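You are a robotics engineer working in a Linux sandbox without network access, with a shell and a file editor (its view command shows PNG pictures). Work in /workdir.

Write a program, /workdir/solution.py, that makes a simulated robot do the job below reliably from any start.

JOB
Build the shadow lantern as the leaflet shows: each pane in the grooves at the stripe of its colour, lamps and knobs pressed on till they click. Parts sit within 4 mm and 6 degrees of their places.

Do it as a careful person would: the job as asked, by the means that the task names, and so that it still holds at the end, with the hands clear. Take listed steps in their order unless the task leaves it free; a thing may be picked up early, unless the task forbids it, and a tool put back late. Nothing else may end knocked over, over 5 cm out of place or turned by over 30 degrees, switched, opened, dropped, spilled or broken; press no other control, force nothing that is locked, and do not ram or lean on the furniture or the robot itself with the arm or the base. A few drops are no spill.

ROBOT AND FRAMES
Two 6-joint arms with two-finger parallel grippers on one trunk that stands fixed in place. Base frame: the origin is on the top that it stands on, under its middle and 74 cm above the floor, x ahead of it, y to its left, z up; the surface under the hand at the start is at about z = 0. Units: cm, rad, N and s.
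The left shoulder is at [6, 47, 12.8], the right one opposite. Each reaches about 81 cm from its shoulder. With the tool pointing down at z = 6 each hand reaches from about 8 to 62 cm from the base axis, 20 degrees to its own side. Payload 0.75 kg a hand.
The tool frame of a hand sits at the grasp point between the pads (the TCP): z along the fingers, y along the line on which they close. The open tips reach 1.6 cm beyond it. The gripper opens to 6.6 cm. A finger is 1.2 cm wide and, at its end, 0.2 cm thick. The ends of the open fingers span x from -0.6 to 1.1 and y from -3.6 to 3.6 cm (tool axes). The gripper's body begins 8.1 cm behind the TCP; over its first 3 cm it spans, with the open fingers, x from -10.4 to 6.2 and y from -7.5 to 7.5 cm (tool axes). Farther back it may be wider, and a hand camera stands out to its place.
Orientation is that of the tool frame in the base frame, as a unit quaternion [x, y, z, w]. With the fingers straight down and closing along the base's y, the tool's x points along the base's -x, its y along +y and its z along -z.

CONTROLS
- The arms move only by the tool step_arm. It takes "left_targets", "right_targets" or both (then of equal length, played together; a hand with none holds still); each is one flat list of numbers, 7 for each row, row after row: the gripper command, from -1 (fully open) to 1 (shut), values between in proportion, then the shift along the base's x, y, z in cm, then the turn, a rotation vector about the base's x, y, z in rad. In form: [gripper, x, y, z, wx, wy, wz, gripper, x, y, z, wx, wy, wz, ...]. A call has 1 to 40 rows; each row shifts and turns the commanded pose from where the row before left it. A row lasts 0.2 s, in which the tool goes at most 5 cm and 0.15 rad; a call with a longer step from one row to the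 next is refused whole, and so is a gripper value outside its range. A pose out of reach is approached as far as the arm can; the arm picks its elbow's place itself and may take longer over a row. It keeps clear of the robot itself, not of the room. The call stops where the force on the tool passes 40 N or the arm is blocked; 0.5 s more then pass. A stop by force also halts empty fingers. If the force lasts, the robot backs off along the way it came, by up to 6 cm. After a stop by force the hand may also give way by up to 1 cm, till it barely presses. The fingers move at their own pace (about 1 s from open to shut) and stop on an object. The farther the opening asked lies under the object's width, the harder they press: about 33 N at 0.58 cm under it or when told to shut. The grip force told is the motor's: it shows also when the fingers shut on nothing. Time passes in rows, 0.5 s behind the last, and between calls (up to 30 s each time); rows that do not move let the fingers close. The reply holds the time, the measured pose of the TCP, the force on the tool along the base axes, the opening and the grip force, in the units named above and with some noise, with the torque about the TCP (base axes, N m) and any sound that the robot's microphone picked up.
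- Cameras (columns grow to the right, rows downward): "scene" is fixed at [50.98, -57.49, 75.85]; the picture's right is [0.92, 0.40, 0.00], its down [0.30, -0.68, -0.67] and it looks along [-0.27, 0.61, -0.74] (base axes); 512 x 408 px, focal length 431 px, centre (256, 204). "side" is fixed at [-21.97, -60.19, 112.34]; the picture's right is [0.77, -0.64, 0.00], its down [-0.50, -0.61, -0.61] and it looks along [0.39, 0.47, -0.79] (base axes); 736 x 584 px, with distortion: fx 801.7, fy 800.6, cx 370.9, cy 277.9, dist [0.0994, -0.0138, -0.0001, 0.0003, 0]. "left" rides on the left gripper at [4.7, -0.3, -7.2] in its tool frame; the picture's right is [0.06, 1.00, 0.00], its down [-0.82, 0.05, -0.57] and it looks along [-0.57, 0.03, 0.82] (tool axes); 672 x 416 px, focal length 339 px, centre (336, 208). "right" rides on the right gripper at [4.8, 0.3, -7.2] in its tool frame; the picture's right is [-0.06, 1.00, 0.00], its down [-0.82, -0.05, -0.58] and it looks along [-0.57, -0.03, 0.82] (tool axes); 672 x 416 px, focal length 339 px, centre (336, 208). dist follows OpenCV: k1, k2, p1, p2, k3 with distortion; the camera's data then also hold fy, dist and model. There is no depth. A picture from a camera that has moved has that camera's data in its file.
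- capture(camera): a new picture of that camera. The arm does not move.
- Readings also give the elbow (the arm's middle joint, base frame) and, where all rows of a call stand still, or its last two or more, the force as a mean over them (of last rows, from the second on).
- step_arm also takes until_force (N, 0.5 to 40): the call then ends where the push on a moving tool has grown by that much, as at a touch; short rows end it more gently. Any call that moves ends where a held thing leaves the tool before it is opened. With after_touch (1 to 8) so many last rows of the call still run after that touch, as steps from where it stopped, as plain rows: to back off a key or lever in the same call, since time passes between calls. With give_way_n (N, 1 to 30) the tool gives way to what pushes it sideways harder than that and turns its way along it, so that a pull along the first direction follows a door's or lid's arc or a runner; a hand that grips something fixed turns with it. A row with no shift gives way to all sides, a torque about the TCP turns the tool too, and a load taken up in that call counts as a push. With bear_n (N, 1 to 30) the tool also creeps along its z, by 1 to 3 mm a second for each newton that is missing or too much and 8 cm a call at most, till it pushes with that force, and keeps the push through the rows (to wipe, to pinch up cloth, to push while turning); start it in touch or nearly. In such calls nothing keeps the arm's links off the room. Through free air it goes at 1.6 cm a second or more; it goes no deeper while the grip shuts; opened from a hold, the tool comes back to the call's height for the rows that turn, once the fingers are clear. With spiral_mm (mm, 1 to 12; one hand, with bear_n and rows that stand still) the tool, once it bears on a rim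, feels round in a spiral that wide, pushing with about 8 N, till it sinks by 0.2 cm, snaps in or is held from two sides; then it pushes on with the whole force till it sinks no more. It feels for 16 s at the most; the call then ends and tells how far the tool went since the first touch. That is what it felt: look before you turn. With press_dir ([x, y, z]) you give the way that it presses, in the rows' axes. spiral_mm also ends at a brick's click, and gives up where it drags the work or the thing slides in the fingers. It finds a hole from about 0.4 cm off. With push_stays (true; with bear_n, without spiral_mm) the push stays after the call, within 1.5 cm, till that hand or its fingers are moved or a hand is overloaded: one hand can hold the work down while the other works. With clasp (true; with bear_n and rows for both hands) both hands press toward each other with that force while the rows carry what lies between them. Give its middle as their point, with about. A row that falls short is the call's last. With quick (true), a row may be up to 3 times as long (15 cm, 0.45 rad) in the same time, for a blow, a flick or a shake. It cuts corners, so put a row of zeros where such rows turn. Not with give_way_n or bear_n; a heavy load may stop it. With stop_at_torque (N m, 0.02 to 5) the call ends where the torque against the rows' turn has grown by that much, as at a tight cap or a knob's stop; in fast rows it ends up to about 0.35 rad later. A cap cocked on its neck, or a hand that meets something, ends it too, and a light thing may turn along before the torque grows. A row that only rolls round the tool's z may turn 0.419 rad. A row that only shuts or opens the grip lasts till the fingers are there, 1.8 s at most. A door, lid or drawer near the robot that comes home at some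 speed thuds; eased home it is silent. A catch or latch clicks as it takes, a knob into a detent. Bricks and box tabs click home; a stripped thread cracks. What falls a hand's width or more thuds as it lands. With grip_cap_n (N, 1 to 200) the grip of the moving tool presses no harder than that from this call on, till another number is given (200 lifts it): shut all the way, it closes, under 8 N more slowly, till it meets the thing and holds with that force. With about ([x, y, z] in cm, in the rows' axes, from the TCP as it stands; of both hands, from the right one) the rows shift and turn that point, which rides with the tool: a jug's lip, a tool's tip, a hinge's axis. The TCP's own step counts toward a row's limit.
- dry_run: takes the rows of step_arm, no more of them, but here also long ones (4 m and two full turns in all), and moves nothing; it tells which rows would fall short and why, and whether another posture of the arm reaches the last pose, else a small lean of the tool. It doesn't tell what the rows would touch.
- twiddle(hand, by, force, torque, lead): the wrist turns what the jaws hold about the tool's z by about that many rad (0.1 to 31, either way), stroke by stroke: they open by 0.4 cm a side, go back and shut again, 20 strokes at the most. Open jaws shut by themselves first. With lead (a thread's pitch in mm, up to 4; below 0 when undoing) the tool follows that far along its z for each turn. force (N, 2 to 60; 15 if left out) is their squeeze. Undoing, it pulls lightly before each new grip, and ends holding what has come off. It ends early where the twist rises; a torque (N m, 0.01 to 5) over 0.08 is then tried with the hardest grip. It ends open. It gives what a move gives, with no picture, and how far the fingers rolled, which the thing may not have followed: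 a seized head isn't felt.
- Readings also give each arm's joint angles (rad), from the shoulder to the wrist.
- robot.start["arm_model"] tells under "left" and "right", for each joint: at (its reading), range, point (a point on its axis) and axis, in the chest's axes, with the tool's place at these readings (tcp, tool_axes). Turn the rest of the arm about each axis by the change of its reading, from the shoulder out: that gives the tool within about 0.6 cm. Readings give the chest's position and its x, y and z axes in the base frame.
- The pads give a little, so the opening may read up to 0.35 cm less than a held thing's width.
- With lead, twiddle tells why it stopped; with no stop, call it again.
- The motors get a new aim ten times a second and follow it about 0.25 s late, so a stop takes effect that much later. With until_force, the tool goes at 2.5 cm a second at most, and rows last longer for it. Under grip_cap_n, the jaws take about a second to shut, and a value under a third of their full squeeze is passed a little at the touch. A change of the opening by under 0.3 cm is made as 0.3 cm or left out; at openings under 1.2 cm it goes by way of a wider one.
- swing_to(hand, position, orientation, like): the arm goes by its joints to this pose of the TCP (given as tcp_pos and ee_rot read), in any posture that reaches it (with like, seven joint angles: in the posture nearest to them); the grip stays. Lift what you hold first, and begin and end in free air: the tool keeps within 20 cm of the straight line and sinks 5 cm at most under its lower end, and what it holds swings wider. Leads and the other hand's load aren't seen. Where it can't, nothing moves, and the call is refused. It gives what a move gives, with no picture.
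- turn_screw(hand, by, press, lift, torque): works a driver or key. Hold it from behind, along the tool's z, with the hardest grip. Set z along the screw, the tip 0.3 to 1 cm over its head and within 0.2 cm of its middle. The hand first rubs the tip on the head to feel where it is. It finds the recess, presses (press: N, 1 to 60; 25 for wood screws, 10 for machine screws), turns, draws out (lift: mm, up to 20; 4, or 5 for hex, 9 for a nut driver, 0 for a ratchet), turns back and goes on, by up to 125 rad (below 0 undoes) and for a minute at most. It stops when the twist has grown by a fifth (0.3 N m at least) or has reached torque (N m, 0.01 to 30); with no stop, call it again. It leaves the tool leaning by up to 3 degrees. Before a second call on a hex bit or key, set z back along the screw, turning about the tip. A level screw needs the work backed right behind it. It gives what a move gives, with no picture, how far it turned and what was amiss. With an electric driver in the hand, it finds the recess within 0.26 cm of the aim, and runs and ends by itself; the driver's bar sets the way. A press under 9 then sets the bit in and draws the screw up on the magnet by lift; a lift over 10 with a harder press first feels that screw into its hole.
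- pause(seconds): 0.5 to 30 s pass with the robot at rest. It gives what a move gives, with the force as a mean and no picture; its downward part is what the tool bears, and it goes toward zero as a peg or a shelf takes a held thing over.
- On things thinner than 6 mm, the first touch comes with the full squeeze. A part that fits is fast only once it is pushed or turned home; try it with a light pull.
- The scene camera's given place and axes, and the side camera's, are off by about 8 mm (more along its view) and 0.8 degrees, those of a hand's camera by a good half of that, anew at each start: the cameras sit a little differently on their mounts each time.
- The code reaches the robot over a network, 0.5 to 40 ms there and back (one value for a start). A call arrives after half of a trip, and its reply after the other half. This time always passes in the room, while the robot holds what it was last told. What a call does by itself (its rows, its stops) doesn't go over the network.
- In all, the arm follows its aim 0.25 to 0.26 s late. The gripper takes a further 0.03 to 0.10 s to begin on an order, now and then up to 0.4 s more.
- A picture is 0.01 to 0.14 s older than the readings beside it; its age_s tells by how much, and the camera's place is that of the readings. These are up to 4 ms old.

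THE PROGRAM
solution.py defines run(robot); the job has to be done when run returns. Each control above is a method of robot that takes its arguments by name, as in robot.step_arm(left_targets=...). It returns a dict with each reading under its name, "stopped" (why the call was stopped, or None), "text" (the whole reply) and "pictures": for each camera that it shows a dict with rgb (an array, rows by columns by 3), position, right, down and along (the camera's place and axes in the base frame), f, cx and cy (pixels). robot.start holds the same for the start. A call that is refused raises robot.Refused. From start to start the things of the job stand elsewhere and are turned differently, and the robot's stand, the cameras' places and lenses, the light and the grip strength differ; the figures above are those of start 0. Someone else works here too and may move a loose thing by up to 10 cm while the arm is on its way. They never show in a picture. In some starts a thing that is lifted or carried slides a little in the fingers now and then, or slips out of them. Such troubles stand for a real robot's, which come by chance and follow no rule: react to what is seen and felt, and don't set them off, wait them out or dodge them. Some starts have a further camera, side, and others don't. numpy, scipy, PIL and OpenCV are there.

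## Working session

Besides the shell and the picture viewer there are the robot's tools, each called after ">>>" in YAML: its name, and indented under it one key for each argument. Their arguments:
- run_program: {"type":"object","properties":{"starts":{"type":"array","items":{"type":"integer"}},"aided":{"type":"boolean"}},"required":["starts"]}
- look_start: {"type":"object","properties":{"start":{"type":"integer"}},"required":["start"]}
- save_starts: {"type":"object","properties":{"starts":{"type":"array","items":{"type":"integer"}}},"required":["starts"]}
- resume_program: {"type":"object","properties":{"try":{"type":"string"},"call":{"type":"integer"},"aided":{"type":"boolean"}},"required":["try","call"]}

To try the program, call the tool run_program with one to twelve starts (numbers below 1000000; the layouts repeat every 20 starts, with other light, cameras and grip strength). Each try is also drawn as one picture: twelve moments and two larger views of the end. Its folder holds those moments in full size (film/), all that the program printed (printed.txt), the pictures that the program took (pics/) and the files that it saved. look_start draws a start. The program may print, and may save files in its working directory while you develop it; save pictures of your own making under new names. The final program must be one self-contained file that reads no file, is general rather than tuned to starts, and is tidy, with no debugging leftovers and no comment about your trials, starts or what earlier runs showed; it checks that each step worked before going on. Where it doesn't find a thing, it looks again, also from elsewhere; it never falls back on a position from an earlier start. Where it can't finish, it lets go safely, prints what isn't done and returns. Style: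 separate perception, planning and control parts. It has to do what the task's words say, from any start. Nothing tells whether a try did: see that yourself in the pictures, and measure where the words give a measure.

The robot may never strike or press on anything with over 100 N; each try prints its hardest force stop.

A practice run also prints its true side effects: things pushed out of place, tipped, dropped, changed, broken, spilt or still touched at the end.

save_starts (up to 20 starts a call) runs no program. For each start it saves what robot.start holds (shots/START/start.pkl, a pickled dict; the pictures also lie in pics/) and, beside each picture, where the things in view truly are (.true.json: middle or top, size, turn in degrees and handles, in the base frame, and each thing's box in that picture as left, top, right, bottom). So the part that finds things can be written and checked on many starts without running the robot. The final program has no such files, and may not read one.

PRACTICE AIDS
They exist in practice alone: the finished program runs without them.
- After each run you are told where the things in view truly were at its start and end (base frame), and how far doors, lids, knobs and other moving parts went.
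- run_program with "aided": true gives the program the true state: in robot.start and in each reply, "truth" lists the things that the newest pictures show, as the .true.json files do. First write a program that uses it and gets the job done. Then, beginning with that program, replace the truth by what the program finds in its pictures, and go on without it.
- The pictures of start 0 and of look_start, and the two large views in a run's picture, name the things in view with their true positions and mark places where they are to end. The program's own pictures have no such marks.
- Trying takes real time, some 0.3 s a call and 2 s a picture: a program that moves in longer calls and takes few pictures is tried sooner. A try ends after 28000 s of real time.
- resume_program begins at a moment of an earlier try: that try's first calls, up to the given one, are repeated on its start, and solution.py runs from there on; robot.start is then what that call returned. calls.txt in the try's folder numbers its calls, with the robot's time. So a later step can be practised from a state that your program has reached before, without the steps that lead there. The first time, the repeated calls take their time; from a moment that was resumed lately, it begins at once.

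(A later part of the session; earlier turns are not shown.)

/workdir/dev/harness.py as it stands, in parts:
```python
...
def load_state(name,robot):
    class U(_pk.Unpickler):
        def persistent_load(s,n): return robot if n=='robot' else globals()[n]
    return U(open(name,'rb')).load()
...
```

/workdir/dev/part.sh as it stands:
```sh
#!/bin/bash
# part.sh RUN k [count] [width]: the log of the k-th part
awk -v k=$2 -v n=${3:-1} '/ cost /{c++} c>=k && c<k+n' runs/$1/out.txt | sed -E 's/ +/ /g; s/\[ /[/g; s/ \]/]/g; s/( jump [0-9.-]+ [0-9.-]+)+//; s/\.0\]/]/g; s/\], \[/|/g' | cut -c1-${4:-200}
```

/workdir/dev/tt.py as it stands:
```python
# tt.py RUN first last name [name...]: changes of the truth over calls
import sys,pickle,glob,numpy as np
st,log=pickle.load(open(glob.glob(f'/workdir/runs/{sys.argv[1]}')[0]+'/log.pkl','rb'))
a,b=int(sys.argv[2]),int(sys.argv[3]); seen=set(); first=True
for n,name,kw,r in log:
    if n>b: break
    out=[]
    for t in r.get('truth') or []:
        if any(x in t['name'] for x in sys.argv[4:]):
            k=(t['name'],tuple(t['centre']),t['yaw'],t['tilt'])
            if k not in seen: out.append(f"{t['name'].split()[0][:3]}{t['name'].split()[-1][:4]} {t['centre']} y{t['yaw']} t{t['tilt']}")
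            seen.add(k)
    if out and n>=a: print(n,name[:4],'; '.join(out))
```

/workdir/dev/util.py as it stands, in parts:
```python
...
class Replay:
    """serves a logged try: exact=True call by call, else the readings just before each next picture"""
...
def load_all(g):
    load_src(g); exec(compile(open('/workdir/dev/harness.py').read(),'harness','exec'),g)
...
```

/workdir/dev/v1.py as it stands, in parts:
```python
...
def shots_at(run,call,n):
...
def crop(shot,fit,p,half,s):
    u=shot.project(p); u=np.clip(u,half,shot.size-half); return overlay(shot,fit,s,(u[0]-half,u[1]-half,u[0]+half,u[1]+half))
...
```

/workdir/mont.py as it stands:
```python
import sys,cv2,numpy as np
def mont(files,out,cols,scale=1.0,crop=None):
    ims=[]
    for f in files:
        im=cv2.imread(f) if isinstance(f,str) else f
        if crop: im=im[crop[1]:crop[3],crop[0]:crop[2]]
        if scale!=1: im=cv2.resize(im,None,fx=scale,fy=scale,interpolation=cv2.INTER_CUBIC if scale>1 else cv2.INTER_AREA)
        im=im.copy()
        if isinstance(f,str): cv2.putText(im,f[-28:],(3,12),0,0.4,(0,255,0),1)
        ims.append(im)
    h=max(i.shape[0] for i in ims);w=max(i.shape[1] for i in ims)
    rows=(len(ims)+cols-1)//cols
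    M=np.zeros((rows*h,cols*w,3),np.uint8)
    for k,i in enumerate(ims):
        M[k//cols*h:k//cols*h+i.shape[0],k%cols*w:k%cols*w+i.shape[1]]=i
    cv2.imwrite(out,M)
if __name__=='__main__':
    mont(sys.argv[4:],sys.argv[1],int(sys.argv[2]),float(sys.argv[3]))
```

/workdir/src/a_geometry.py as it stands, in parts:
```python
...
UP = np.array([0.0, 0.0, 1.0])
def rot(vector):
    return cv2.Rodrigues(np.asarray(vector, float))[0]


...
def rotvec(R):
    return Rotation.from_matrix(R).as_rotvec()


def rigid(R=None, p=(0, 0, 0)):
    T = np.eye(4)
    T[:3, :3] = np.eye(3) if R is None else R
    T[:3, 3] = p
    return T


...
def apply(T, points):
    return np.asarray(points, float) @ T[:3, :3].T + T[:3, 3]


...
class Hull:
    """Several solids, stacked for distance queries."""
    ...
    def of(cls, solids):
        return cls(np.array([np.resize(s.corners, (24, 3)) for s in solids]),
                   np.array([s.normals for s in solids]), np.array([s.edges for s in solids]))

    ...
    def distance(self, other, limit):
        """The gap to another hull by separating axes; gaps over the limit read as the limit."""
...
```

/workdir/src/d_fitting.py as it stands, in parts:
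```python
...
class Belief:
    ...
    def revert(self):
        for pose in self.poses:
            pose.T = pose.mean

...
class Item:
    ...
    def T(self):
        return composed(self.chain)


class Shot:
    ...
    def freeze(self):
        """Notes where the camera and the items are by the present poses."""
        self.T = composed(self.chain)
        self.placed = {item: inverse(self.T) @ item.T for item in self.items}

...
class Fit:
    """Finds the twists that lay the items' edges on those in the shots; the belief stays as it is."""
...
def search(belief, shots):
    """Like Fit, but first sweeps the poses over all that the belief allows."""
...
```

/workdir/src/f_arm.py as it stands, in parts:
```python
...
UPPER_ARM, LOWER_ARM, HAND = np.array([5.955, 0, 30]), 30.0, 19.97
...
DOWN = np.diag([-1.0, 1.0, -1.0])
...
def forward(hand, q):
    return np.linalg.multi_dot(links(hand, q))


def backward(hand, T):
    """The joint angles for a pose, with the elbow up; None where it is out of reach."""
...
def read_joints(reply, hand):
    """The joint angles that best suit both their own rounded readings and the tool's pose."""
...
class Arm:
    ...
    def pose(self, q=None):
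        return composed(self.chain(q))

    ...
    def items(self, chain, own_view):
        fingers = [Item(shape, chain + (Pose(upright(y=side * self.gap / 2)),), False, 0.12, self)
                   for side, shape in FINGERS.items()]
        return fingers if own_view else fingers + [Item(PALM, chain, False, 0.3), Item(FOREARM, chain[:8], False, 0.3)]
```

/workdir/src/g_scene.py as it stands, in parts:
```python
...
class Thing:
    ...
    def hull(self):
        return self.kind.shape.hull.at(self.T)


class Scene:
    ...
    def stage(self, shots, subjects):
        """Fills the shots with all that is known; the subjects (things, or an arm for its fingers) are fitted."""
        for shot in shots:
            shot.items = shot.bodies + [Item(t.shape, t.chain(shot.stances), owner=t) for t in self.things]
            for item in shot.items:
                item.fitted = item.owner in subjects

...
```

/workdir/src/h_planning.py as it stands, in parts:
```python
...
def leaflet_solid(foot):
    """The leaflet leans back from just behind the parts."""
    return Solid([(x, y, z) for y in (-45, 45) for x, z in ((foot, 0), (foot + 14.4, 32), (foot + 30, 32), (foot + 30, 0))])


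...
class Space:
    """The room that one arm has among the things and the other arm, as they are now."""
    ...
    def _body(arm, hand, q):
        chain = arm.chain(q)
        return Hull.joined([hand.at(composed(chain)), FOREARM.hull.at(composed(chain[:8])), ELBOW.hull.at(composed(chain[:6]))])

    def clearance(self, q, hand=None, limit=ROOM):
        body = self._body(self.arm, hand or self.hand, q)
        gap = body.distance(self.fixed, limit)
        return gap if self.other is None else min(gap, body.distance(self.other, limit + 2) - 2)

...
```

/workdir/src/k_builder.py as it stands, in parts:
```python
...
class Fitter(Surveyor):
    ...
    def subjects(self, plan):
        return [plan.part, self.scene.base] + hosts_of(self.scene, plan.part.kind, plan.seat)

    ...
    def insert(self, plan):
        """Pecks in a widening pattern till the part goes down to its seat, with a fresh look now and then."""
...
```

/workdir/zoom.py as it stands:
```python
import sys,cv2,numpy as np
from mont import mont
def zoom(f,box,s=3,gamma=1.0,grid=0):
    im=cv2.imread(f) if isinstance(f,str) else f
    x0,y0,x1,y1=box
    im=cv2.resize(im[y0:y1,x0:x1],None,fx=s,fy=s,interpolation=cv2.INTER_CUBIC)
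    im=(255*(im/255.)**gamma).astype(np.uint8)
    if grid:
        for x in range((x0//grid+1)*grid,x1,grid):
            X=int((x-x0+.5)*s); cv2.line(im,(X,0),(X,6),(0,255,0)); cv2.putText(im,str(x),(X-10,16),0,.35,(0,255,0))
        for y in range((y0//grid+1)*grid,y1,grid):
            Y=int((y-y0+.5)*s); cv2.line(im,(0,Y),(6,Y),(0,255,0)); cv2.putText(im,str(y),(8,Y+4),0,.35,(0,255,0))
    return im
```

View /workdir/v/a.png

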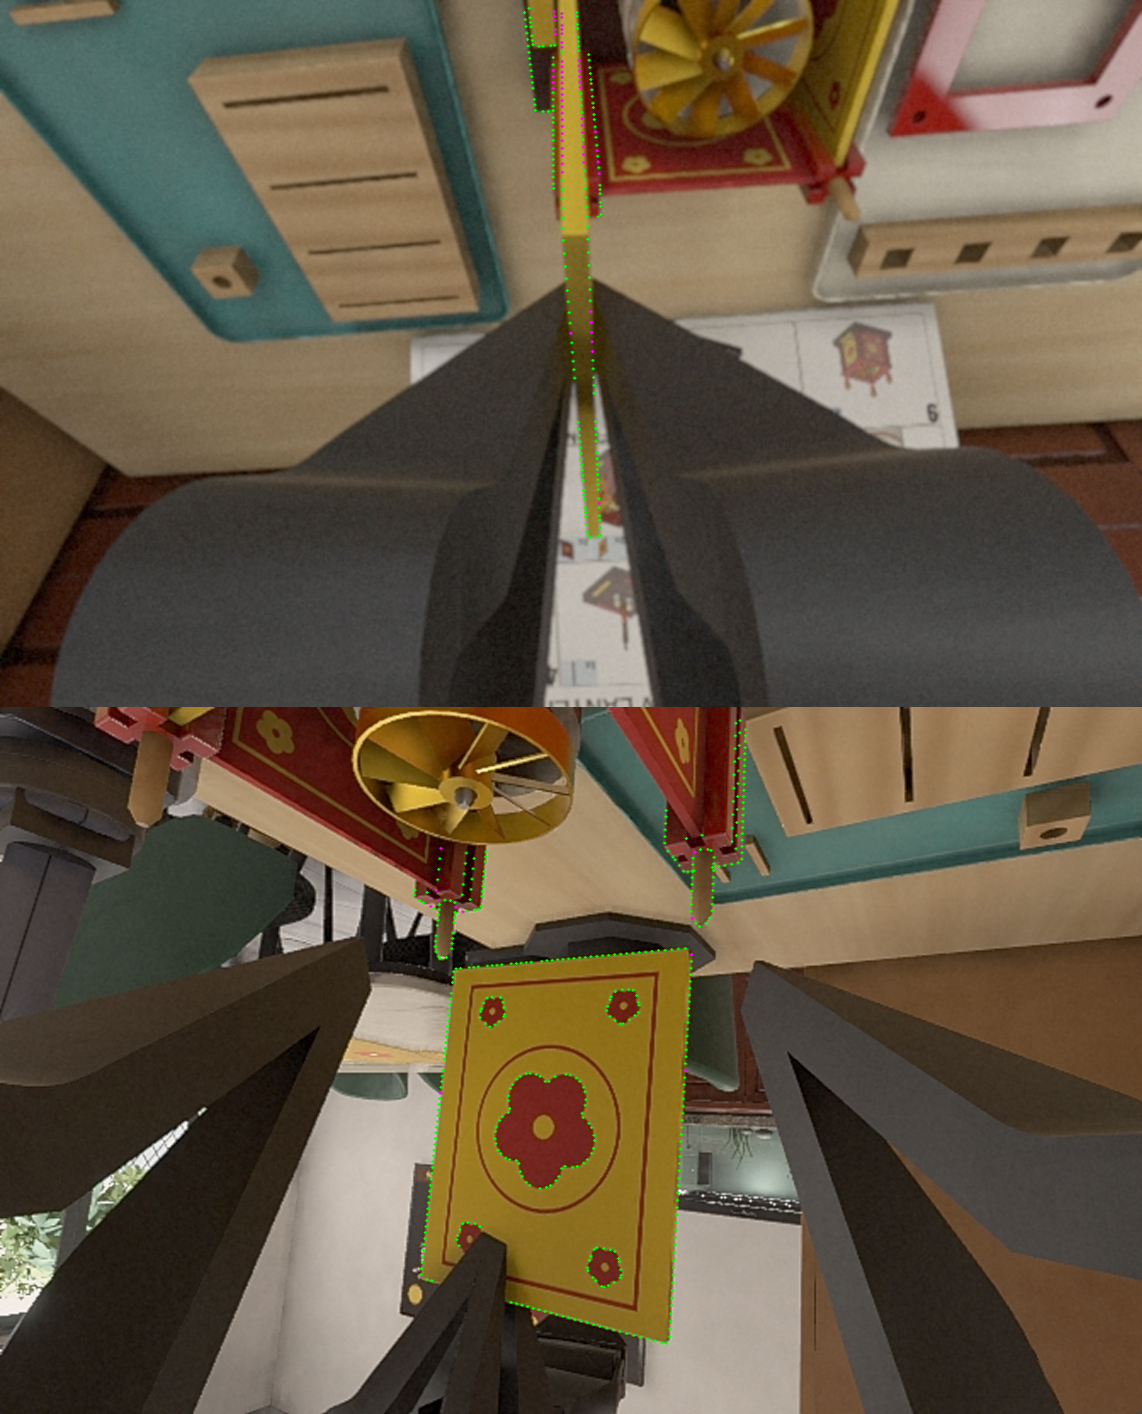

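```bash
cd /workdir; cat > dev/jm.py <<'EOF'
import sys,glob,re,collections,numpy as np
S=collections.defaultdict(list)
for a in sys.argv[1:]:
  for d in sorted(glob.glob(f'runs/{a}*')):
    kind=None
    for l in open(d+'/out.txt'):
        if ' cost ' in l: kind=l.split(' tilt')[0].split()[-2]; hand=l.split(' tilt')[0].split()[-1]
        m=re.search(r'jump (\S+) (\S+)\s+(?:jump.*)?look (\w+) \[\[(\S+), (\S+)\]',l)
        if m and kind: S[kind,'own' if m.group(3)==hand else 'obs'].append((float(m.group(2))-float(m.group(1)),float(m.group(5)),float(m.group(4))))
for k,v in sorted(S.items()):
    v=np.array(v); g=v[:,0]; print(k,len(v),'pts',np.median(v[:,1]),'share p10 %.2f med %.2f'%tuple(np.percentile(v[:,2],[10,50])),'>7:',(g>7).sum(),np.sort(g[g>7]/v[g>7,1]*100).round().astype(int).tolist())
EOF
python3 dev/jm.py 029 030
```

```text
Traceback (most recent call last):
  File "/workdir/dev/jm.py", line 9, in <module>
    if m and kind: S[kind,'own' if m.group(3)==hand else 'obs'].append((float(m.group(2))-float(m.group(1)),float(m.group(5)),float(m.group(4))))
                                                                                                            ~~~~~^^^^^^^^^^^^
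ValueError: could not convert string to float: '195.0]'
```

```bash
cd /workdir; bash dev/part.sh 030_start419 10 1 200 | head -48; python3 dev/tt.py 030_start419 190 200 base post | cut -c1-300; grep -n -B3 "stopped in row 37" runs/030_start419/out.txt | cut -c1-250 | head
```

```text
yellow pane right tilt 45 cost 3.3 [4.91 0. 2.5]
 text ['stops so far: 1']
 text ['stops so far: 1']
 text ['stops so far: 1']
 text ['stops so far: 1']
 spot right yellow pane [[1.0, 12|1.0, 9|0.99, 123|0.98, 139|0.97, 79]] [39.515 -18.899 6.013]
 text ['stops so far: 1']
 text ['stops so far: 1']
 grasp error [0.431 0.333 0.142 -0.003 0.007 0.002] text ['stops so far: 1']
 gap 0.21 error [0.418 0.242 0.053 -0.002 0.006 -0.]
 text ['stops so far: 1']
 spot left base [[0.99, 148|0.0, 0|0.97, 64|0.87, 42|0.74, 7|0.0, 0|0.74, 127|0.97, 159|0.9, 171|0.87, 47]] [31.105 -0.063 1.972]
 text ['stops so far: 1']
 look right [[0.93, 55|0.0, 0|1.0, 5|0.0, 0]] doubt 0.202 grip [-0.171 -0.016 -0.323 0.004 -0.008 0.001] off [-5.1 -6.9 22.2 -115.2 53.1 21.2]
 text ['stops so far: 1']
 look right [[0.88, 54|0.0, 0|1.0, 25|0.0, 0]] doubt 0.157 grip [-0.161 -0.016 -0.341 0.004 -0.008 0.001] off [-13.9 -14.9 15.2 3. 28.7 16.8]
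 text ['stops so far: 1']
 look left [[0.94, 298|1.0, 46|0.9, 73|0.99, 171]] doubt 0.052 grip [-0.405 -0.009 0.003 0.002 -0.013 0.001] off [-9.1 -14.4 14.7 4.4 25. 16.9]
 text ['stops so far: 1']
 look left [[0.89, 243|0.94, 63|0.99, 197|0.96, 116]] doubt 0.045 grip [-0.399 -0.003 -0.034 0.004 -0.012 0.] off [-9.6 -14.3 15.3 4. 28.8 15.]
 text ['stops so far: 1']
 look left [[0.97, 271|1.0, 41|0.92, 89|0.99, 173]] doubt 0.045 grip [-0.492 0.001 0.02 0.004 -0.007 -0.001] off [-8.9 -14.4 16.1 4.5 33.3 15.]
 == over call 350 clock 755.2 true [([29.9, 3.1, 20.3|14.8, 25.8], -176.0, 2)] mine [30.153 3.386 20.321] base [([30.9, -0.3, 1.9], 93.0)] [31.073 -0.052 -0.047] drag [18. 1. 1. 18. 1. 17.]
 text ['stops so far: 1']
 hover [-4.3 4.3 17.9] text ['stops so far: 1']
 hover [6.2 -8. -2.8] text ['stops so far: 1']
 hover [-1.6 3. -2.3] text ['stops so far: 1']
 hover [1.4 0. -3.2]
 peck 0 [0. 0.] text ['stops so far: 1']
 hover [-1.5 -1.5 -2.6] text ['stops so far: 1']
 hover [-0.1 -0.1 -0.4]
 text ['stops so far: 1']
 sink 0.22 [-0.3 -0.9 -3.8 -0.6 2.2 -3.5] F 0.0
 text ['stops so far: 1']
 sink 0.68 [-0.5 -1.5 -11.6 -1.3 4.4 -6.2] F 1.3
 look right [[0.94, 30|0.0, 0|0.86, 28|0.0, 0]] doubt 0.051 grip [-0.492 0.007 0.025 0.005 -0.008 0.001] off [-0.5 -1.3 -11.8 -2. 1.6 -6.6]
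 text ['stops so far: 1']
 sink 1.86 [-1.9 -2.6 -20.4 1.6 5.2 -3.] F 0.4
 text ['stops so far: 1']
 sink 3.26 [-3.2 -3.7 -39.9 -4.1 9.2 -0.2] F 0.9
 text ['stops so far: 1']
 sink 5.49 [-3.3 -4.8 -59.3 7.5 11.8 -11.6] F 1.7
 text ['stops so far: 1']
 sink 7.43 [-3.6 -5.1 -73.2 22.3 15.3 -11.2] F 1.5
 text ['stops so far: 1']
 sink 8.82 [-5.5 -5.4 -85.4 23. 13.9 0.8] F 2.0
 text ['stops so far: 1']
 sink 10.04 [-8.3 -6.5 -93.5 24.6 13.9 4.5] F 6.5
191 step lanpost [39.6, 30.0, 11.4] y-90.0 t0
193 step lanpost [36.1, -4.9, 11.5] y-176.0 t0
195 step lanpost [36.2, -4.7, 9.8] y-176.0 t1
197 step lanpost [36.2, -4.7, 10.0] y-176.0 t1
198 step lanpost [36.3, -4.7, 10.0] y-176.0 t1
199 step lanpost [36.4, -4.7, 11.2] y-176.0 t0
200 step lanpost [36.4, -4.7, 11.1] y-176.0 t0
126-  spot right base [[0.95, 257.0], [0.0, 0.0], [0.96, 92.0], [0.93, 43.0], [0.0, 0.0], [0.83, 6.0]] [31.05  -0.026  1.895]
127-      jump 111.8 110.3  look left [[0.92, 124.0], [0.0, 0.0]] doubt 0.170 grip [-0.041  0.005  0.374 -0.001  0.03   0.002] off [-0.8  0.4 16.7 24.   6.9 -0.6]
128-      jump 114.4 109.5  look left [[0.92, 124.0], [0.0, 0.0]] doubt 0.156 grip [-0.049  0.005  0.385  0.     0.033  0.002] off [-1.2  2.2 -0.2 18.1 14.1 -2.4]
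129:      text ['the right wrist leant on something, up to 20 N', 'stops so far: 1', 'stopped in row 37 (right hand): the arm was blocked; the commanded pose is now the measured one']
130:Setback: the right arm was stopped (stopped in row 37 (right hand): the arm was blocked; the commanded pose is now the measured one).
131:!! the right arm was stopped (stopped in row 37 (right hand): the arm was blocked; the commanded pose is now the measured one) call 197
```

```bash
cd /workdir; cat dev/j1.py; python3 dev/j1.py 030_start419 186 200 right; python3 dev/j1.py 030_start419 330 352 right; grep -c "leant" runs/030_*/out.txt; grep -h "leant" runs/030_*/out.txt | cut -c1-100 | sort | uniq -c
```

```text
from util import *; load_all(globals())
st,log=pickle.load(open(f'runs/{sys.argv[1]}/log.pkl','rb'))
for n,name,kw,r in log[int(sys.argv[2]):int(sys.argv[3])]:
    if name!='step_arm': continue
    h='left' if 'left_targets' in kw else 'right'
    if len(sys.argv)>4 and h!=sys.argv[4]: continue
    print(n,h,len(kw[h+'_targets'])//7,read_joints(r,h).round(2),r[h+'_tcp_pos'],r[h+'_elbow'],extra(r))
197 right 38 [ 0.53  0.93  0.77  0.74  1.8  -1.88] [43.53, -10.05, 8.63] [29.89, -33.22, 26.0] ['the right wrist leant on something, up to 20 N', 'stops so far: 1', 'stopped in row 37 (right hand): the arm was blocked; the commanded pose is now the measured one']
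200 right 38 [ 1.13 -0.55  2.03 -0.07  1.17  0.08] [19.41, -21.61, 26.62] [1.39, -56.7, 41.5] ['stops so far: 1']
333 right 36 [ 0.32  0.01  1.96  0.81  0.99 -1.56] [39.5, -22.91, 16.28] [11.9, -44.99, 42.78] ['stops so far: 1']
334 right 1 [ 0.32  0.01  1.96  0.81  1.   -1.57] [39.41, -22.94, 16.18] [11.9, -44.99, 42.78] ['stops so far: 1']
336 right 9 [ 0.35  0.12  1.95  0.91  1.01 -1.7 ] [39.34, -20.72, 13.24] [14.99, -43.7, 41.77] ['stops so far: 1']
337 right 8 [ 0.38  0.17  1.97  0.94  0.94 -1.75] [39.13, -19.71, 10.71] [16.21, -42.91, 41.29] ['stops so far: 1']
338 right 1 [ 0.38  0.17  1.97  0.94  0.95 -1.76] [39.23, -19.76, 10.78] [16.2, -43.01, 41.32] ['stops so far: 1']
339 right 9 [ 0.38  0.11  1.92  0.88  1.01 -1.66] [39.33, -19.8, 14.38] [14.61, -43.59, 42.0] ['stops so far: 1']
341 right 40 [ 1.37  0.85  0.28 -0.73  1.78  1.04] [30.13, 5.39, 25.89] [11.42, -20.99, 28.12] ['stops so far: 1']
343 right 7 [ 1.38  0.52  0.91 -0.71  1.47  1.33] [29.05, 3.47, 25.27] [9.81, -27.31, 35.9] ['stops so far: 1']
351 right 12 [ 1.4   0.6   0.72 -0.75  1.54  1.29] [29.03, 4.9, 28.05] [9.82, -25.59, 34.3] ['stops so far: 1']
352 right 8 [ 1.35  0.6   0.76 -0.71  1.53  1.29] [30.54, 4.05, 26.0] [10.71, -25.71, 34.3] ['stops so far: 1']
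runs/030_start402/out.txt:0
runs/030_start403/out.txt:0
runs/030_start407/out.txt:0
runs/030_start410/out.txt:0
runs/030_start413/out.txt:0
runs/030_start414/out.txt:0
runs/030_start416/out.txt:0
runs/030_start417/out.txt:0
runs/030_start418/out.txt:0
runs/030_start419/out.txt:1
      1       text ['the right wrist leant on something, up to 20 N', 'stops so far: 1', 'stopped in row 37 
```

View /workdir/runs/030_start419/film.png

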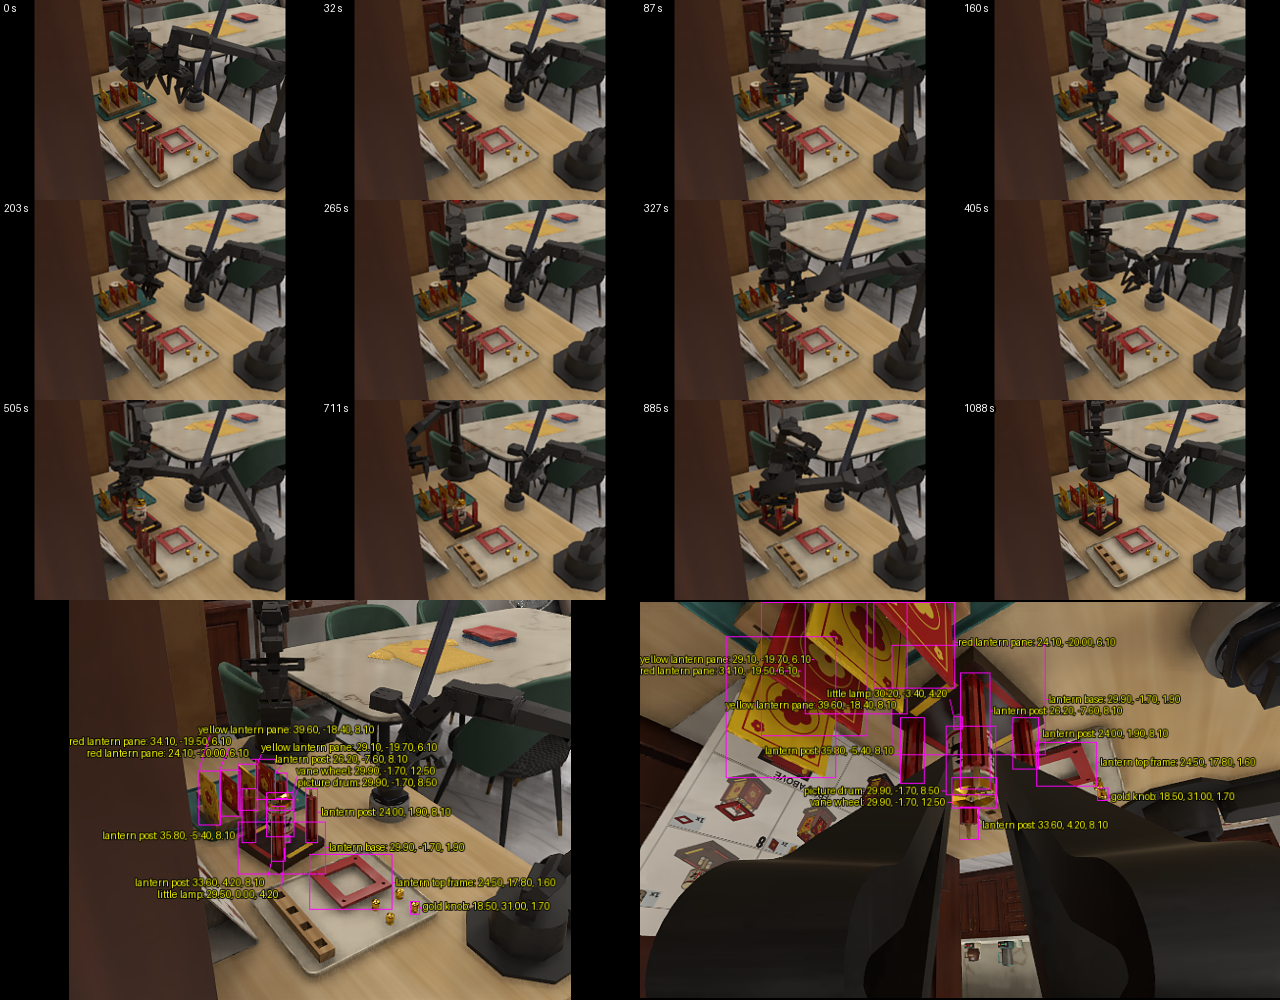

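```bash
cd /workdir; export OMP_NUM_THREADS=1 OPENBLAS_NUM_THREADS=1; cat > dev/aim.py <<'EOF'
from util import *; load_all(globals())
st,log=pickle.load(open(f'runs/{sys.argv[1]}/log.pkl','rb')); h=sys.argv[2]; a,b=int(sys.argv[3]),int(sys.argv[4])
aim=rigid(DOWN,st[h+'_tcp_pos'])
for n,name,kw,r in log:
    if name!='step_arm' or h+'_targets' not in kw: continue
    for row in np.reshape(kw[h+'_targets'],(-1,7)): aim=rigid(rot(row[4:])@aim[:3,:3],aim[:3,3]+row[1:4])
    q=read_joints(r,h); T=forward(h,q)
    if a<=n<=b and (len(kw[h+'_targets'])>7*12 or r['stopped']):
        c=backward(h,aim); print(n,len(kw[h+'_targets'])//7,q.round(2),'aim-read',(aim[:3,3]-T[:3,3]).round(2),(1e3*rotvec(aim[:3,:3]@T[:3,:3].T)).round(),'dq',None if c is None else (1e3*(c-q)).round(),'wrist',(T[:3,3]-HAND*T[:3,2]).round(1),r['stopped'] or '')
    if r['stopped']: aim=T
EOF
python3 dev/aim.py 030_start419 right 150 260; python3 dev/aim.py 029_start321 left 470 580; sed -n '/^197 /p' runs/030_start419/calls.txt; python3 - <<'EOF'
import pickle
st,log=pickle.load(open('/workdir/runs/030_start419/log.pkl','rb'))
print(log[196][3]['text']); print([t['name'] for t in st['truth']])
EOF
```

```text
157 20 [ 0.94 -0.41  2.45 -0.01  1.07 -0.78] aim-read [ 0.24  0.27 -0.62] [ 16. -21.  -6.] dq [  6.   7.  18. -10. -50.  17.] wrist [ 18.1 -30.6  29.2] 
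165 26 [ 1.09  0.71  0.75 -0.01  1.67 -0.48] aim-read [0.15 0.18 0.59] [ 24. -26.  -3.] dq [  4. -23.  22. -12. -32.   6.] wrist [30.7  0.8 35.2] 
184 17 [ 1.1  -0.6   2.08 -0.01  1.12  0.05] aim-read [ 0.21  0.16 -0.79] [ -0.  -5. -10.] dq [  5.   5.  24. -14. -31.  17.] wrist [ 14.1 -31.2  43.8] 
197 38 [ 0.53  0.93  0.77  0.74  1.8  -1.88] aim-read [ 0.6  -0.21 -1.27] [ 19. -32. -19.] dq [-10. -10.  55.  -9. -66. -50.] wrist [ 55.6 -18.2  22.2] stopped in row 37 (right hand): the arm was blocked; the commanded pose is now the measured one
200 38 [ 1.13 -0.55  2.03 -0.07  1.17  0.08] aim-read [-0.09 -0.07 -1.52] [ 32.  27. -14.] dq [-25. -17.  66.  42. -66.  -6.] wrist [ 14.2 -29.6  44.2] 
212 38 [ 0.49  0.87  0.85  0.8   1.72 -1.95] aim-read [-0.06 -0.21 -0.73] [-12.  11.  -3.] dq [-2.  7. 13. -5. -4. -1.] wrist [ 55.8 -20.5  22.8] 
214 40 [ 1.17 -0.14  1.99 -0.37  0.93  0.73] aim-read [ 0.06 -0.16 -1.65] [ 40.  12. -11.] dq [-16.  -3.  64.   7. -92.  27.] wrist [ 17.8 -18.8  35.3] 
244 36 [ 0.63  0.56  1.07  0.5   1.69 -1.96] aim-read [-0.06 -0.13 -0.41] [ -5.   4. -13.] dq [ -2.  -5.  22.  -0. -15.   5.] wrist [ 47.  -16.8  33.3] 
246 40 [ 1.48 -0.18  1.79 -0.42  1.31  1.02] aim-read [-0.11 -0.06 -1.74] [ 41.   2. -16.] dq [  3. -17.  81. -11. -87.  61.] wrist [  8.9 -16.8  42.2] 
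249 40 [ 0.44  0.32  1.41  0.72  1.75 -1.94] aim-read [ 0.06 -0.02 -1.14] [-9. 20. -2.] dq [-1. 19. 15. -1. -9. -8.] wrist [ 46.5 -28.1  34.8] 
482 17 [-0.92  0.17  1.6  -0.87  1.04  1.39] aim-read [0.   0.08 0.41] [-16.  -9.   6.] dq [  1. -14.  11.  -9. -13.  11.] wrist [30.4 14.8 35.5] 
507 16 [-1.17  0.05  1.99 -0.11  1.    0.48] aim-read [ 0.17 -0.23 -0.02] [-12. -12.   3.] dq [ -2.  -1.   2.   7. -18.  -7.] wrist [19.5 15.6 29.1] 
513 7 [-1.17  0.13  2.02 -0.09  0.88  0.46] aim-read [ 0.12 -0.29  0.25] [-16.  -9.  -5.] dq [ -1.  -5.  -1.   2. -12.   4.] wrist [19.7 14.9 25.2] stopped in row 6 (left hand): the held thing left the tool; the commanded pose is now the measured one
516 13 [-1.28 -0.55  2.07 -0.05  1.1   0.07] aim-read [-0.15  0.22 -0.24] [-0.  4. -6.] dq [ 3. -8. 13. -9. -3. 10.] wrist [11.6 28.6 43.2] 
526 39 [-0.98  0.3   1.68 -0.01  1.22 -2.55] aim-read [ 0.03 -0.01  0.23] [-39. -17.  -2.] dq [  4. -28.  33.  -8. -47.  10.] wrist [29.4 12.  27.9] 
529 40 [-0.82 -0.31  2.14 -0.24  1.05  0.81] aim-read [-0.11  0.25 -0.06] [-0. -5. -2.] dq [  1. -10.  11.   2.  -4.   4.] wrist [23.3 28.3 35.7] 
532 40 [-0.99  0.31  1.66  0.    1.24 -2.55] aim-read [ 0.11 -0.09 -0.05] [-27. -18.   4.] dq [  1. -15.  24.  -0. -41.  -3.] wrist [29.4 11.6 28.1] 
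539 40 [-1.27  0.32  1.07 -0.05  1.49  0.15] aim-read [-0.23  0.13  0.23] [-3.  4. -8.] dq [-1. -7.  3. -6.  2.  6.] wrist [19.   4.5 45.1] 
561 22 [-1.37 -0.29  2.4   0.36  0.87 -1.22] aim-read [-0.15  0.17 -0.13] [-17.  13.  -5.] dq [ 10. -15.  17. -19. -22.  19.] wrist [10.6 24.7 27.8] 
569 23 [-1.26  0.68  0.7   0.01  1.39 -0.13] aim-read [-0.18  0.18  0.64] [-15.   1.  -1.] dq [ -0. -25.  26.  -6. -15.   0.] wrist [22.3 -3.3 38.3] 
197 435.2 s step_arm
clock: 435.2
left_tcp_pos: [36.37, -4.06, 15.68]
left_ee_rot: [0.655, 0.722, -0.169, 0.146]
left_ft_force: [1.2, -1.2, 0.7]
left_ft_torque: [0.09, 0.08, -0.05]
left_finger_gap: 1.71
left_finger_force: 32.4
left_joint angles: [0.946, 0.62, 0.0, 0.956, 0.286, 1.213, -0.579]
left_elbow: [19.0, 29.01, 33.79]
right_tcp_pos: [43.53, -10.05, 8.63]
right_ee_rot: [0.863, -0.311, -0.386, -0.099]
right_ft_force: [-1.8, -0.8, -0.9]
right_ft_torque: [0.04, -0.08, -0.03]
right_finger_gap: 6.59
right_finger_force: 0.1
right_joint angles: [0.525, 0.93, 0.0, 0.766, 0.744, 1.805, -1.881]
right_elbow: [29.89, -33.22, 26.0]
right joints allow a turn about the tool's z of: [4.887, -1.047]
the right wrist leant on something, up to 20 N
chest position: [0.01, 0.02, 12.78]
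chest axes: [[1.0, 0.0, 0.0], [0.0, 1.0, 0.0], [0.0, 0.0, 1.0]]
stops so far: 1
stopped in row 37 (right hand): the arm was blocked; the commanded pose is now the measured one
['lantern base', 'bamboo spindle', 'picture drum', 'vane wheel', 'lantern post', 'lantern post', 'lantern post', 'lantern post', 'red lantern pane', 'yellow lantern pane', 'red lantern pane', 'yellow lantern pane', 'lantern top frame', 'little lamp', 'little lamp', 'gold knob']
```

```bash
cd /workdir; export OMP_NUM_THREADS=1 OPENBLAS_NUM_THREADS=1; ls runs/030_start419/s*.pkl | tr '\n' ' '; cat > /tmp/a.py <<'EOF'
import sys; sys.path.insert(0,'/workdir/dev')
from util import *; load_all(globals())
r=Replay('030_start419'); f=sorted(glob.glob('runs/030_start419/s*.pkl'),key=lambda s:int(re.search(r's(\d+).pkl',s).group(1)))
job,plan=load_state([x for x in f if int(re.search(r's(\d+).pkl',x).group(1))<197][-1],r); sc=job.scene
print(sc.depth,[(t.kind.name,t.hull().high[:,0].max().round(1)) for t in sc.things])
arm=sc.arms['right']; q=read_joints(r.log[196][3],'right'); sp=Space(sc,arm); print(sp.clearance(q), arm.pose(q)[:3,3])
print(sp._body(arm,sp.hand,q).distance(Hull.of([leaflet_solid(sc.depth+2)]),5))
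EOF
python3 /tmp/a.py; ls runs/030_start419/pics | sed -n '1,5p;55,66p' | tr '\n' ' '
```

```text
runs/030_start419/s107.pkl runs/030_start419/s123.pkl runs/030_start419/s138.pkl runs/030_start419/s155.pkl runs/030_start419/s170.pkl runs/030_start419/s183.pkl runs/030_start419/s216.pkl runs/030_start419/s230.pkl runs/030_start419/s251.pkl runs/030_start419/s268.pkl runs/030_start419/s286.pkl runs/030_start419/s300.pkl runs/030_start419/s315.pkl runs/030_start419/s330.pkl runs/030_start419/s350.pkl runs/030_start419/s45.pkl runs/030_start419/s60.pkl runs/030_start419/s75.pkl runs/030_start419/s92.pkl 51.87813564960251 [('base', np.float64(38.3)), ('pane rack', np.float64(41.0)), ('red pane', np.float64(24.6)), ('yellow pane', np.float64(29.6)), ('red pane', np.float64(34.6)), ('yellow pane', np.float64(39.6)), ('spindle block', np.float64(38.3)), ('spindle', np.float64(31.6)), ('drum', np.float64(33.9)), ('vane wheel', np.float64(34.0)), ('lamp', np.float64(31.6)), ('lamp', np.float64(31.8)), ('post rack', np.float64(41.3)), ('post', np.float64(40.5)), ('post', np.float64(40.6)), ('post', np.float64(40.6)), ('post', np.float64(40.6)), ('top frame', np.float64(30.7)), ('knob', np.float64(19.5)), ('knob', np.float64(25.5)), ('knob', np.float64(25.5)), ('knob', np.float64(51.8))]
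1.6 [ 43.79  -10.193   8.628]
1.918620611992047
000_left.json 000_left.png 000_right.json 000_right.png 000_scene.json 089_right.json 089_right.png 091_right.json 091_right.png 094_left.json 094_left.png 111_left.json 111_left.png 112_right.json 112_right.png 117_right.json 117_right.png 
```

```bash
cd /workdir; for s in 419 416 417 403 407; do echo $s; grep "^    knob\|^    lamp\|^    vane\|^    drum\|^    top" runs/030_start$s/out.txt | head -22 | tr -s ' ' | tr '\n' ';'; echo; done; bash dev/part.sh 030_start417 18 2 200 | head -30
```

```text
419
 drum [ 27.7 -30.9] 0.48 0.93 563; vane wheel [ 18.7 -30.4] 0.77 0.8 210; lamp [ 17.2 -20.1] 0.66 0.89 83; lamp [ 17.2 -15.6] 0.62 0.92 79; top frame [24.6 18.2] 0.79 0.89 775; knob [18.7 27.1] 0.79 0.9 87; knob [24.7 26.8] 0.77 0.92 65; knob [24.7 31.3] 0.61 0.96 27; knob [50.8 0.4] 0.61 0.63 47;
416
 drum [ 23.7 -30. ] 0.49 0.87 658; vane wheel [ 14.6 -29.1] 0.7 0.87 142; lamp [ 13. -18.9] 0.52 0.82 55; lamp [ 13. -14.4] 0.49 0.91 39; top frame [19.6 18.2] 0.75 0.91 638; knob [13.3 26.8] 0.77 0.91 79; knob [19.3 27.1] 0.74 0.83 70; knob [19.3 31.6] 0.61 0.87 30; knob [45.7 -0.5] 0.53 0.87 41; knob [44.5 2.8] 0.55 0.55 134; knob [44.5 2.8] 0.55 0.55 139; knob [47.3 -0.3] 0.53 0.53 131; knob [46.7 0.6] 0.49 0.45 135; knob [49.4 -0.6] 0.49 0.59 120; knob [47.3 0. ] 0.54 0.64 130;
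417
 drum [ 23.2 -30.9] 0.51 0.88 582; vane wheel [ 13.8 -29.6] 0.58 0.94 115; lamp [ 13. -19.5] 0.55 0.81 54; lamp [ 13.3 -15. ] 0.38 0.94 29; top frame [20.5 18.2] 0.79 0.89 709; knob [20.5 27.1] 0.77 0.87 61; knob [14.5 27.1] 0.76 0.88 65; knob [20.5 31.6] 0.62 1.0 28; knob [46.6 -2. ] 0.6 0.79 48; knob [46.8 -0.5] 0.55 0.6 134; knob [46.5 -0.2] 0.55 0.57 146;
403
 drum [ 32.7 -30.4] 0.5 0.91 543; vane wheel [ 23.7 -29.6] 0.82 0.8 266; lamp [ 22.6 -19.5] 0.7 0.95 81; lamp [ 22.9 -14.7] 0.65 0.96 53; top frame [29.5 18.2] 0.81 0.84 907; knob [29.5 27.1] 0.81 0.87 76; knob [23.5 27.1] 0.77 0.92 65; knob [29.5 31.6] 0.75 0.87 53; knob [23.5 31.6] 0.61 0.93 27;
407
 drum [ 27.7 -34.5] 0.44 0.87 492; vane wheel [ 18.7 -33.2] 0.73 0.85 191; lamp [ 17.8 -23.4] 0.64 0.92 83; lamp [ 17.8 -18.6] 0.62 0.89 78; top frame [24.6 13.3] 0.8 0.95 668; knob [24.4 22. ] 0.82 0.93 91; knob [18.7 26.5] 0.82 0.92 89; knob [18.7 22. ] 0.81 0.99 78; knob [24.7 26.5] 0.78 0.94 77;
knob left tilt 25 cost 2.3 [4.91 4.91 14.22]
 spot left knob [[0.47, 50]] [46.739 -2.207 1.641]
 spot left knob [[0.48, 32]] [46.739 -2.207 1.641]
 spot left knob [[0.53, 30]] [46.739 -2.207 1.641]
 spot left knob [[0.7, 25]] [46.51 -2.595 1.652]
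 grasp error [-0.76 -2.592 -2.383 0.03 -0.027 0.013] gap 0.0 error [-0.561 -1.942 -1.453 0.022 -0.022 0.02]
Setback: the fingers missed the knob.
!! the fingers missed the knob call 633
 spot left base [[1.0, 200|1.0, 17|1.0, 10|1.0, 107|0.0, 0|1.0, 6|0.0, 0|0.75, 59|0.0, 0|0.0, 0|0.0, 0|0.59, 9|0.93, 120|0.97, 36|0.83, 266|0.83, 29|0.9, 40|0.91, 33]] [16.899 0.895 1.98]
 spot right knob [[0.07, 29]] [46.513 -2.595 1.652]
 spot right knob [[0.23, 29]] [46.513 -2.595 1.652]
 spot right knob [[0.05, 26]] [46.513 -2.595 1.652]
 spot right knob [[0.09, 26]] [46.513 -2.595 1.652]
 knob [46.8 -0.5] 0.55 0.6 134
 knob [46.5 -0.2] 0.55 0.57 146
knob left tilt 20 cost 2.3 [4.91 4.91 14.22]
 spot left knob [[0.49, 52]] [46.772 -0.149 1.505]
 spot left knob [[0.56, 31]] [46.748 -0.218 1.518]
 grasp error [0.385 -4.072 -1.139 0.038 -0.01 0.049] gap 0.0 error [0.149 -2.606 -0.995 0.026 -0.007 0.039]
Setback: the fingers missed the knob.
!! the fingers missed the knob call 676
 spot left base [[1.0, 204|1.0, 19|1.0, 11|1.0, 108|0.0, 0|1.0, 7|0.0, 0|0.71, 58|0.0, 0|0.0, 0|0.0, 0|0.69, 8|0.9, 119|0.91, 28|0.83, 264|0.9, 29|0.92, 41|0.94, 34]] [16.886 0.882 1.991]
 spot right knob [[0.56, 30]] [46.574 -0.191 1.523]
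```

```bash
cd /workdir; bash dev/part.sh 030_start403 5 4 200 | grep -v "spot left\|hover\|sink" | head -30;  python3 dev/tt.py 030_start403 160 240 wheel | cut -c1-300 | head -12; bash dev/part.sh 030_start418 5 1 170 | grep -v "spot left"
```

```text
vane wheel right tilt 10 cost 1.6 [0. 0. 12.08]
 spot right vane wheel [[0.91, 99]] [23.625 -29.563 1.725]
 grasp error [0.172 0.062 0.041 0.001 0.003 -0.003] gap 6.1 error [0.093 0.077 0.011 0. -0.001 -0.004]
Setback: the fingers missed the vane wheel.
!! the fingers missed the vane wheel call 168
 spot right base [[0.99, 449|0.93, 15|0.93, 205|0.0, 0|0.0, 0]] [36.151 -0.259 1.871]
 spot right vane wheel [[0.95, 73]] [23.516 -29.532 1.727]
vane wheel right tilt 10 cost 1.6 [0. 0. 12.08]
 spot right vane wheel [[0.9, 102]] [23.574 -29.504 1.731]
 grasp error [0.179 0.02 0.034 0.002 0.003 -0.] gap 6.1 error [0.172 0.036 0.028 0.001 0.002 0.001]
Setback: the fingers missed the vane wheel.
!! the fingers missed the vane wheel call 188
 spot right base [[0.99, 443|1.0, 13|0.96, 203|0.0, 0|0.0, 0]] [36.159 -0.272 1.883]
 spot right vane wheel [[0.94, 72]] [23.539 -29.521 1.731]
vane wheel right tilt 10 cost 1.6 [0. 0. 12.08]
 spot right vane wheel [[0.9, 104]] [23.557 -29.496 1.739]
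 grasp error [0.146 0.057 -0.059 -0.004 -0.001 -0.009] gap 6.1 error [0.131 0.06 -0.063 -0.003 -0.001 -0.004]
Setback: the fingers missed the vane wheel.
!! the fingers missed the vane wheel call 207
 spot right base [[1.0, 444|0.86, 14|0.93, 223|0.0, 0|0.0, 0]] [36.155 -0.273 1.886]
 spot right vane wheel [[0.94, 72]] [23.542 -29.515 1.74]
vane wheel right tilt 10 cost 1.5 [0. 0. 12.08]
 spot right vane wheel [[0.92, 107]] [23.542 -29.465 1.742]
 grasp error [0.245 0.061 -0.075 -0.005 0.007 -0.006] gap 5.54 error [0.187 -0.039 -0.142 -0.005 0.002 -0.001]
 look right [[0.74, 105|1.0, 135|0.0, 0]] doubt 0.048 grip [-0.123 -0.004 0.128 0.006 -0.001 -0.001] off [3.1 5.2 4.7 -17.1 0.7 -17.7]
 look right [[0.72, 105|1.0, 142|0.0, 0]] doubt 0.045 grip [-0.123 -0.004 0.13 0.006 0.001 -0.001] off [1.2 2.3 2.9 2.2 5.3 0.1]
 look left [[0.88, 55|0.96, 113|0.75, 4]] doubt 0.049 grip [-0.127 -0.004 0.142 0.005 -0.002 -0.001] off [0.6 1.2 3.8 -0.8 1.2 2.1]
 == over call 234 clock 496.9 true [([36.2, -0.5, 14.3|13.7, 14.8], -72.0, 1)] mine [36.189 -0.154 14.249] base [([36.1, -0.7, 1.9], 0.0)] [36.12 -0.293 -0.122] drag [1. 13. 1. 3. 1. 6.]
 confirm [0.84 174.] [-0.002 -0.015 -0.021 0. 0. 0.]
 == done call 246 clock 513.2 true [([36.1, -0.7, 12.5|12.0, 13], -72.0, 0)] mine [36.144 -0.291 12.452] base [([36.1, -0.7, 1.9], 0.0)] [36.113 -0.3 -0.117] drag [1. 13. 4. 3. 3. 4.]
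169 step vanwhee [23.7, -29.8, 1.7] y-91.0 t0
208 step vanwhee [23.6, -29.8, 1.7] y-91.0 t0
226 step vanwhee [23.7, -29.9, 1.7] y-92.0 t0
227 step vanwhee [23.7, -29.8, 3.6] y-92.0 t0
229 step vanwhee [36.4, -0.2, 14.4] y-73.0 t1
231 step vanwhee [36.2, -0.5, 14.2] y-72.0 t1
233 step vanwhee [36.2, -0.5, 14.3] y-72.0 t1
236 step vanwhee [36.2, -0.8, 14.3] y-72.0 t1
237 step vanwhee [36.1, -0.7, 13.6] y-72.0 t1
238 step vanwhee [36.1, -0.7, 13.2] y-72.0 t1
239 step vanwhee [36.1, -0.7, 12.7] y-72.0 t1
240 step vanwhee [36.2, -0.6, 12.5] y-72.0 t0
vane wheel right tilt 0 cost 1.2 [0. 0. 12.08]
 spot right vane wheel [[0.71, 110]] [18.623 -34.412 1.728]
 grasp error [0.115 -0.123 0.05 0. 0.008 -0.003] gap 5.56 error [0.11 -0.124 0.032 -0.001 0.007 -0.003]
 look right [[0.8, 104|1.0, 152|0.0, 0]] doubt 0.055 grip [-0.117 -0.013 0.027 0.002 0.004 0.] off [1.1 6.6 4.8 -27.9 4.5 -4.4]
 look right [[0.77, 104|1.0, 150|0.0, 0]] doubt 0.057 grip [-0.118 -0.015 0.027 0.004 0.008 0.] off [-3.4 1.3 12.5 3.1 0.9 2.4]
 look left [[0.97, 51|0.81, 88|1.0, 10]] doubt 0.072 grip [-0.235 -0.015 -0.059 0.004 -0.003 -0.] off [-1.8 2. 13. 11. -2. 1.8]
 look left [[0.84, 54|0.78, 52|1.0, 11]] doubt 0.047 grip [-0.187 -0.005 -0.027 0.004 -0.006 -0.] off [-2.1 1.1 13. 15.1 -2.5 1.8]
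 == over call 190 clock 443.6 true [([22.5, -5.6, 15.2|14.6, 15.8], -8.0, 1)] mine [22.631 -5.572 15.202] base [([22.9, -5.8, 1.9], -95.0)] [22.82 -5.692 -0.085] drag [2.
 peck 0 [0. 0.] hover [-0.9 -1. 0.5] hover [-0.6 -0.3 0.8]
 sink 0.22 [0.1 0.9 0.6 2.8 -1.2 1.1] F 5.6
 peck 1 [-0. 0.] hover [0.7 1.1 -0.] hover [-0.2 -1. 0.5]
 sink 0.22 [0.6 0.8 0.4 6.3 -2.7 1.9] F 5.2
 peck 2 [0.1 -0.6] hover [-0.1 0.3 0.1]
 sink 0.22 [0.1 0. -1. 4.9 -3.7 1.6] F 4.5
 sink 0.40 [0.7 0.4 -1.5 7.2 -4.5 2.3] F 5.0
 look right [[0.88, 104|1.0, 150|0.0, 0]] doubt 0.087 grip [-0.098 -0.01 -0.176 0.007 -0.136 -0.] off [-1.4 0.1 11.8 131.7 -14.1 -3.4]
 look left [[0.7, 49|0.81, 57|0.9, 14]] doubt 0.065 grip [-0.097 -0.01 -0.177 0.006 -0.138 -0.] off [-1.5 -0. 11.8 133.6 -13.4 -3.6]
 peck 3 [0.5 0.7] hover [-0.7 -0.3 -2.2] hover [0. 1.4 0.7] hover [0.2 0.7 -0.1]
 sink 0.22 [0.5 0.9 0.4 3.4 -1.1 3.1] F 0.7
 sink 0.37 [0.8 1.6 -1.7 3.5 -1.2 2.7] F 3.4
 sink 0.52 [1. 1.9 -1.9 4.9 -1.9 2.9] F 5.0
 peck 4 [-1. -0.2] hover [0. 0.3 -0.8]
 sink 0.22 [-1. -0.1 0.7 -0.2 -0.3 4.2] F -1.0
 sink 0.37 [-0.6 0.6 -1.9 3.9 -1.3 4.2] F 4.7
 peck 5 [1. -0.6] hover [0.8 1. 0.7] hover [0.2 -0.7 -1.1]
 sink 0.22 [1.3 -1. -1.4 0.7 0.4 3.5] F 3.5
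 sink 0.44 [1.7 -0.1 -1.8 6.1 -1.7 3.7] F 6.8
 look right [[0.6, 99|1.0, 173|0.0, 0]] doubt 0.096 grip [-0.05 -0.006 -0.171 0.006 -0.138 -0.] off [-2.3 0.8 9.6 2.2 -2.3 3.2]
 look left [[0.64, 48|0.77, 57|1.0, 8]] doubt 0.093 grip [-0.148 -0.006 -0.248 0.006 -0.06 -0.] off [-2.1 1.7 10.3 -75.8 5. 3.3]
 peck 6 [-0.3 1.3] hover [0.5 -0.4 2.6] hover [0.2 -0.4 -0.7]
 sink 0.22 [-0.1 0.9 -1.6 4. -0.3 0.6] F 5.0
 sink 0.46 [0.4 2.1 -2.5 9.6 -2.6 0.7] F 6.9
 peck 7 [-0.7 -1.3] hover [-0.2 -0.2 0.1]
 sink 0.22 [-0.9 -2.2 -2.2 0.5 -0.8 0.8] F 3.5
 sink 0.52 [-0.4 -0.9 -3. 7.4 -3.6 1.] F 6.5
 peck 8 [1.5 0.5] hover [-0.4 -0.2 -1.]
 sink 0.22 [1. -0.3 -5. -5.4 1.4 -5.2] F -2.8
 sink 0.80 [1. 0.1 -9.2 -1.8 2.1 -4.4] F -1.0
 sink 1.47 [1.6 0. -14.6 -4. 0.9 -4.6] F 2.3
 confirm [0.83 184.] [0.026 0.008 -0.073 0.001 0. 0.]
 == done call 235 clock 509.5 true [([22.9, -5.7, 12.5|12.0, 13], -11.0, 0)] mine [22.835 -5.637 12.431] base [([22.9, -5.8, 1.9], -95.0)] [22.812 -5.665 -0.086] drag [2.
```

```bash
cd /workdir; export OMP_NUM_THREADS=1 OPENBLAS_NUM_THREADS=1; cat > dev/v4.py <<'EOF'
from v1 import *
# v4.py n half z RUN:CALL... : crops scaled to a half width in cm
ims=[]
for a in sys.argv[4:]:
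    run,call=a.split(':'); job,plan,shots=shots_at(run,int(call),int(sys.argv[1])); sc=job.scene
    sc.stage(shots,job.subjects(plan)); fit=Fit(sc.belief,shots,(2,)); sc.belief.revert()
    for s in shots:
        s.freeze(); p=apply(plan.part.T,float(sys.argv[3])*UP); half=min(200,s.focal*float(sys.argv[2])/np.linalg.norm(p-s.T[:3,3]))
        ims.append(cv2.resize(crop(s,fit,p,half,250/half),(500,500)))
mont(ims,'v/a.png',3)
EOF
python3 dev/v4.py 3 3.8 0.5 030_start418:190 030_start417:$(grep -A12 "^vane" runs/030_start417/out.txt | grep -o "over call [0-9]*" | head -1 | cut -d' ' -f3)
```

```text
(no output)
```

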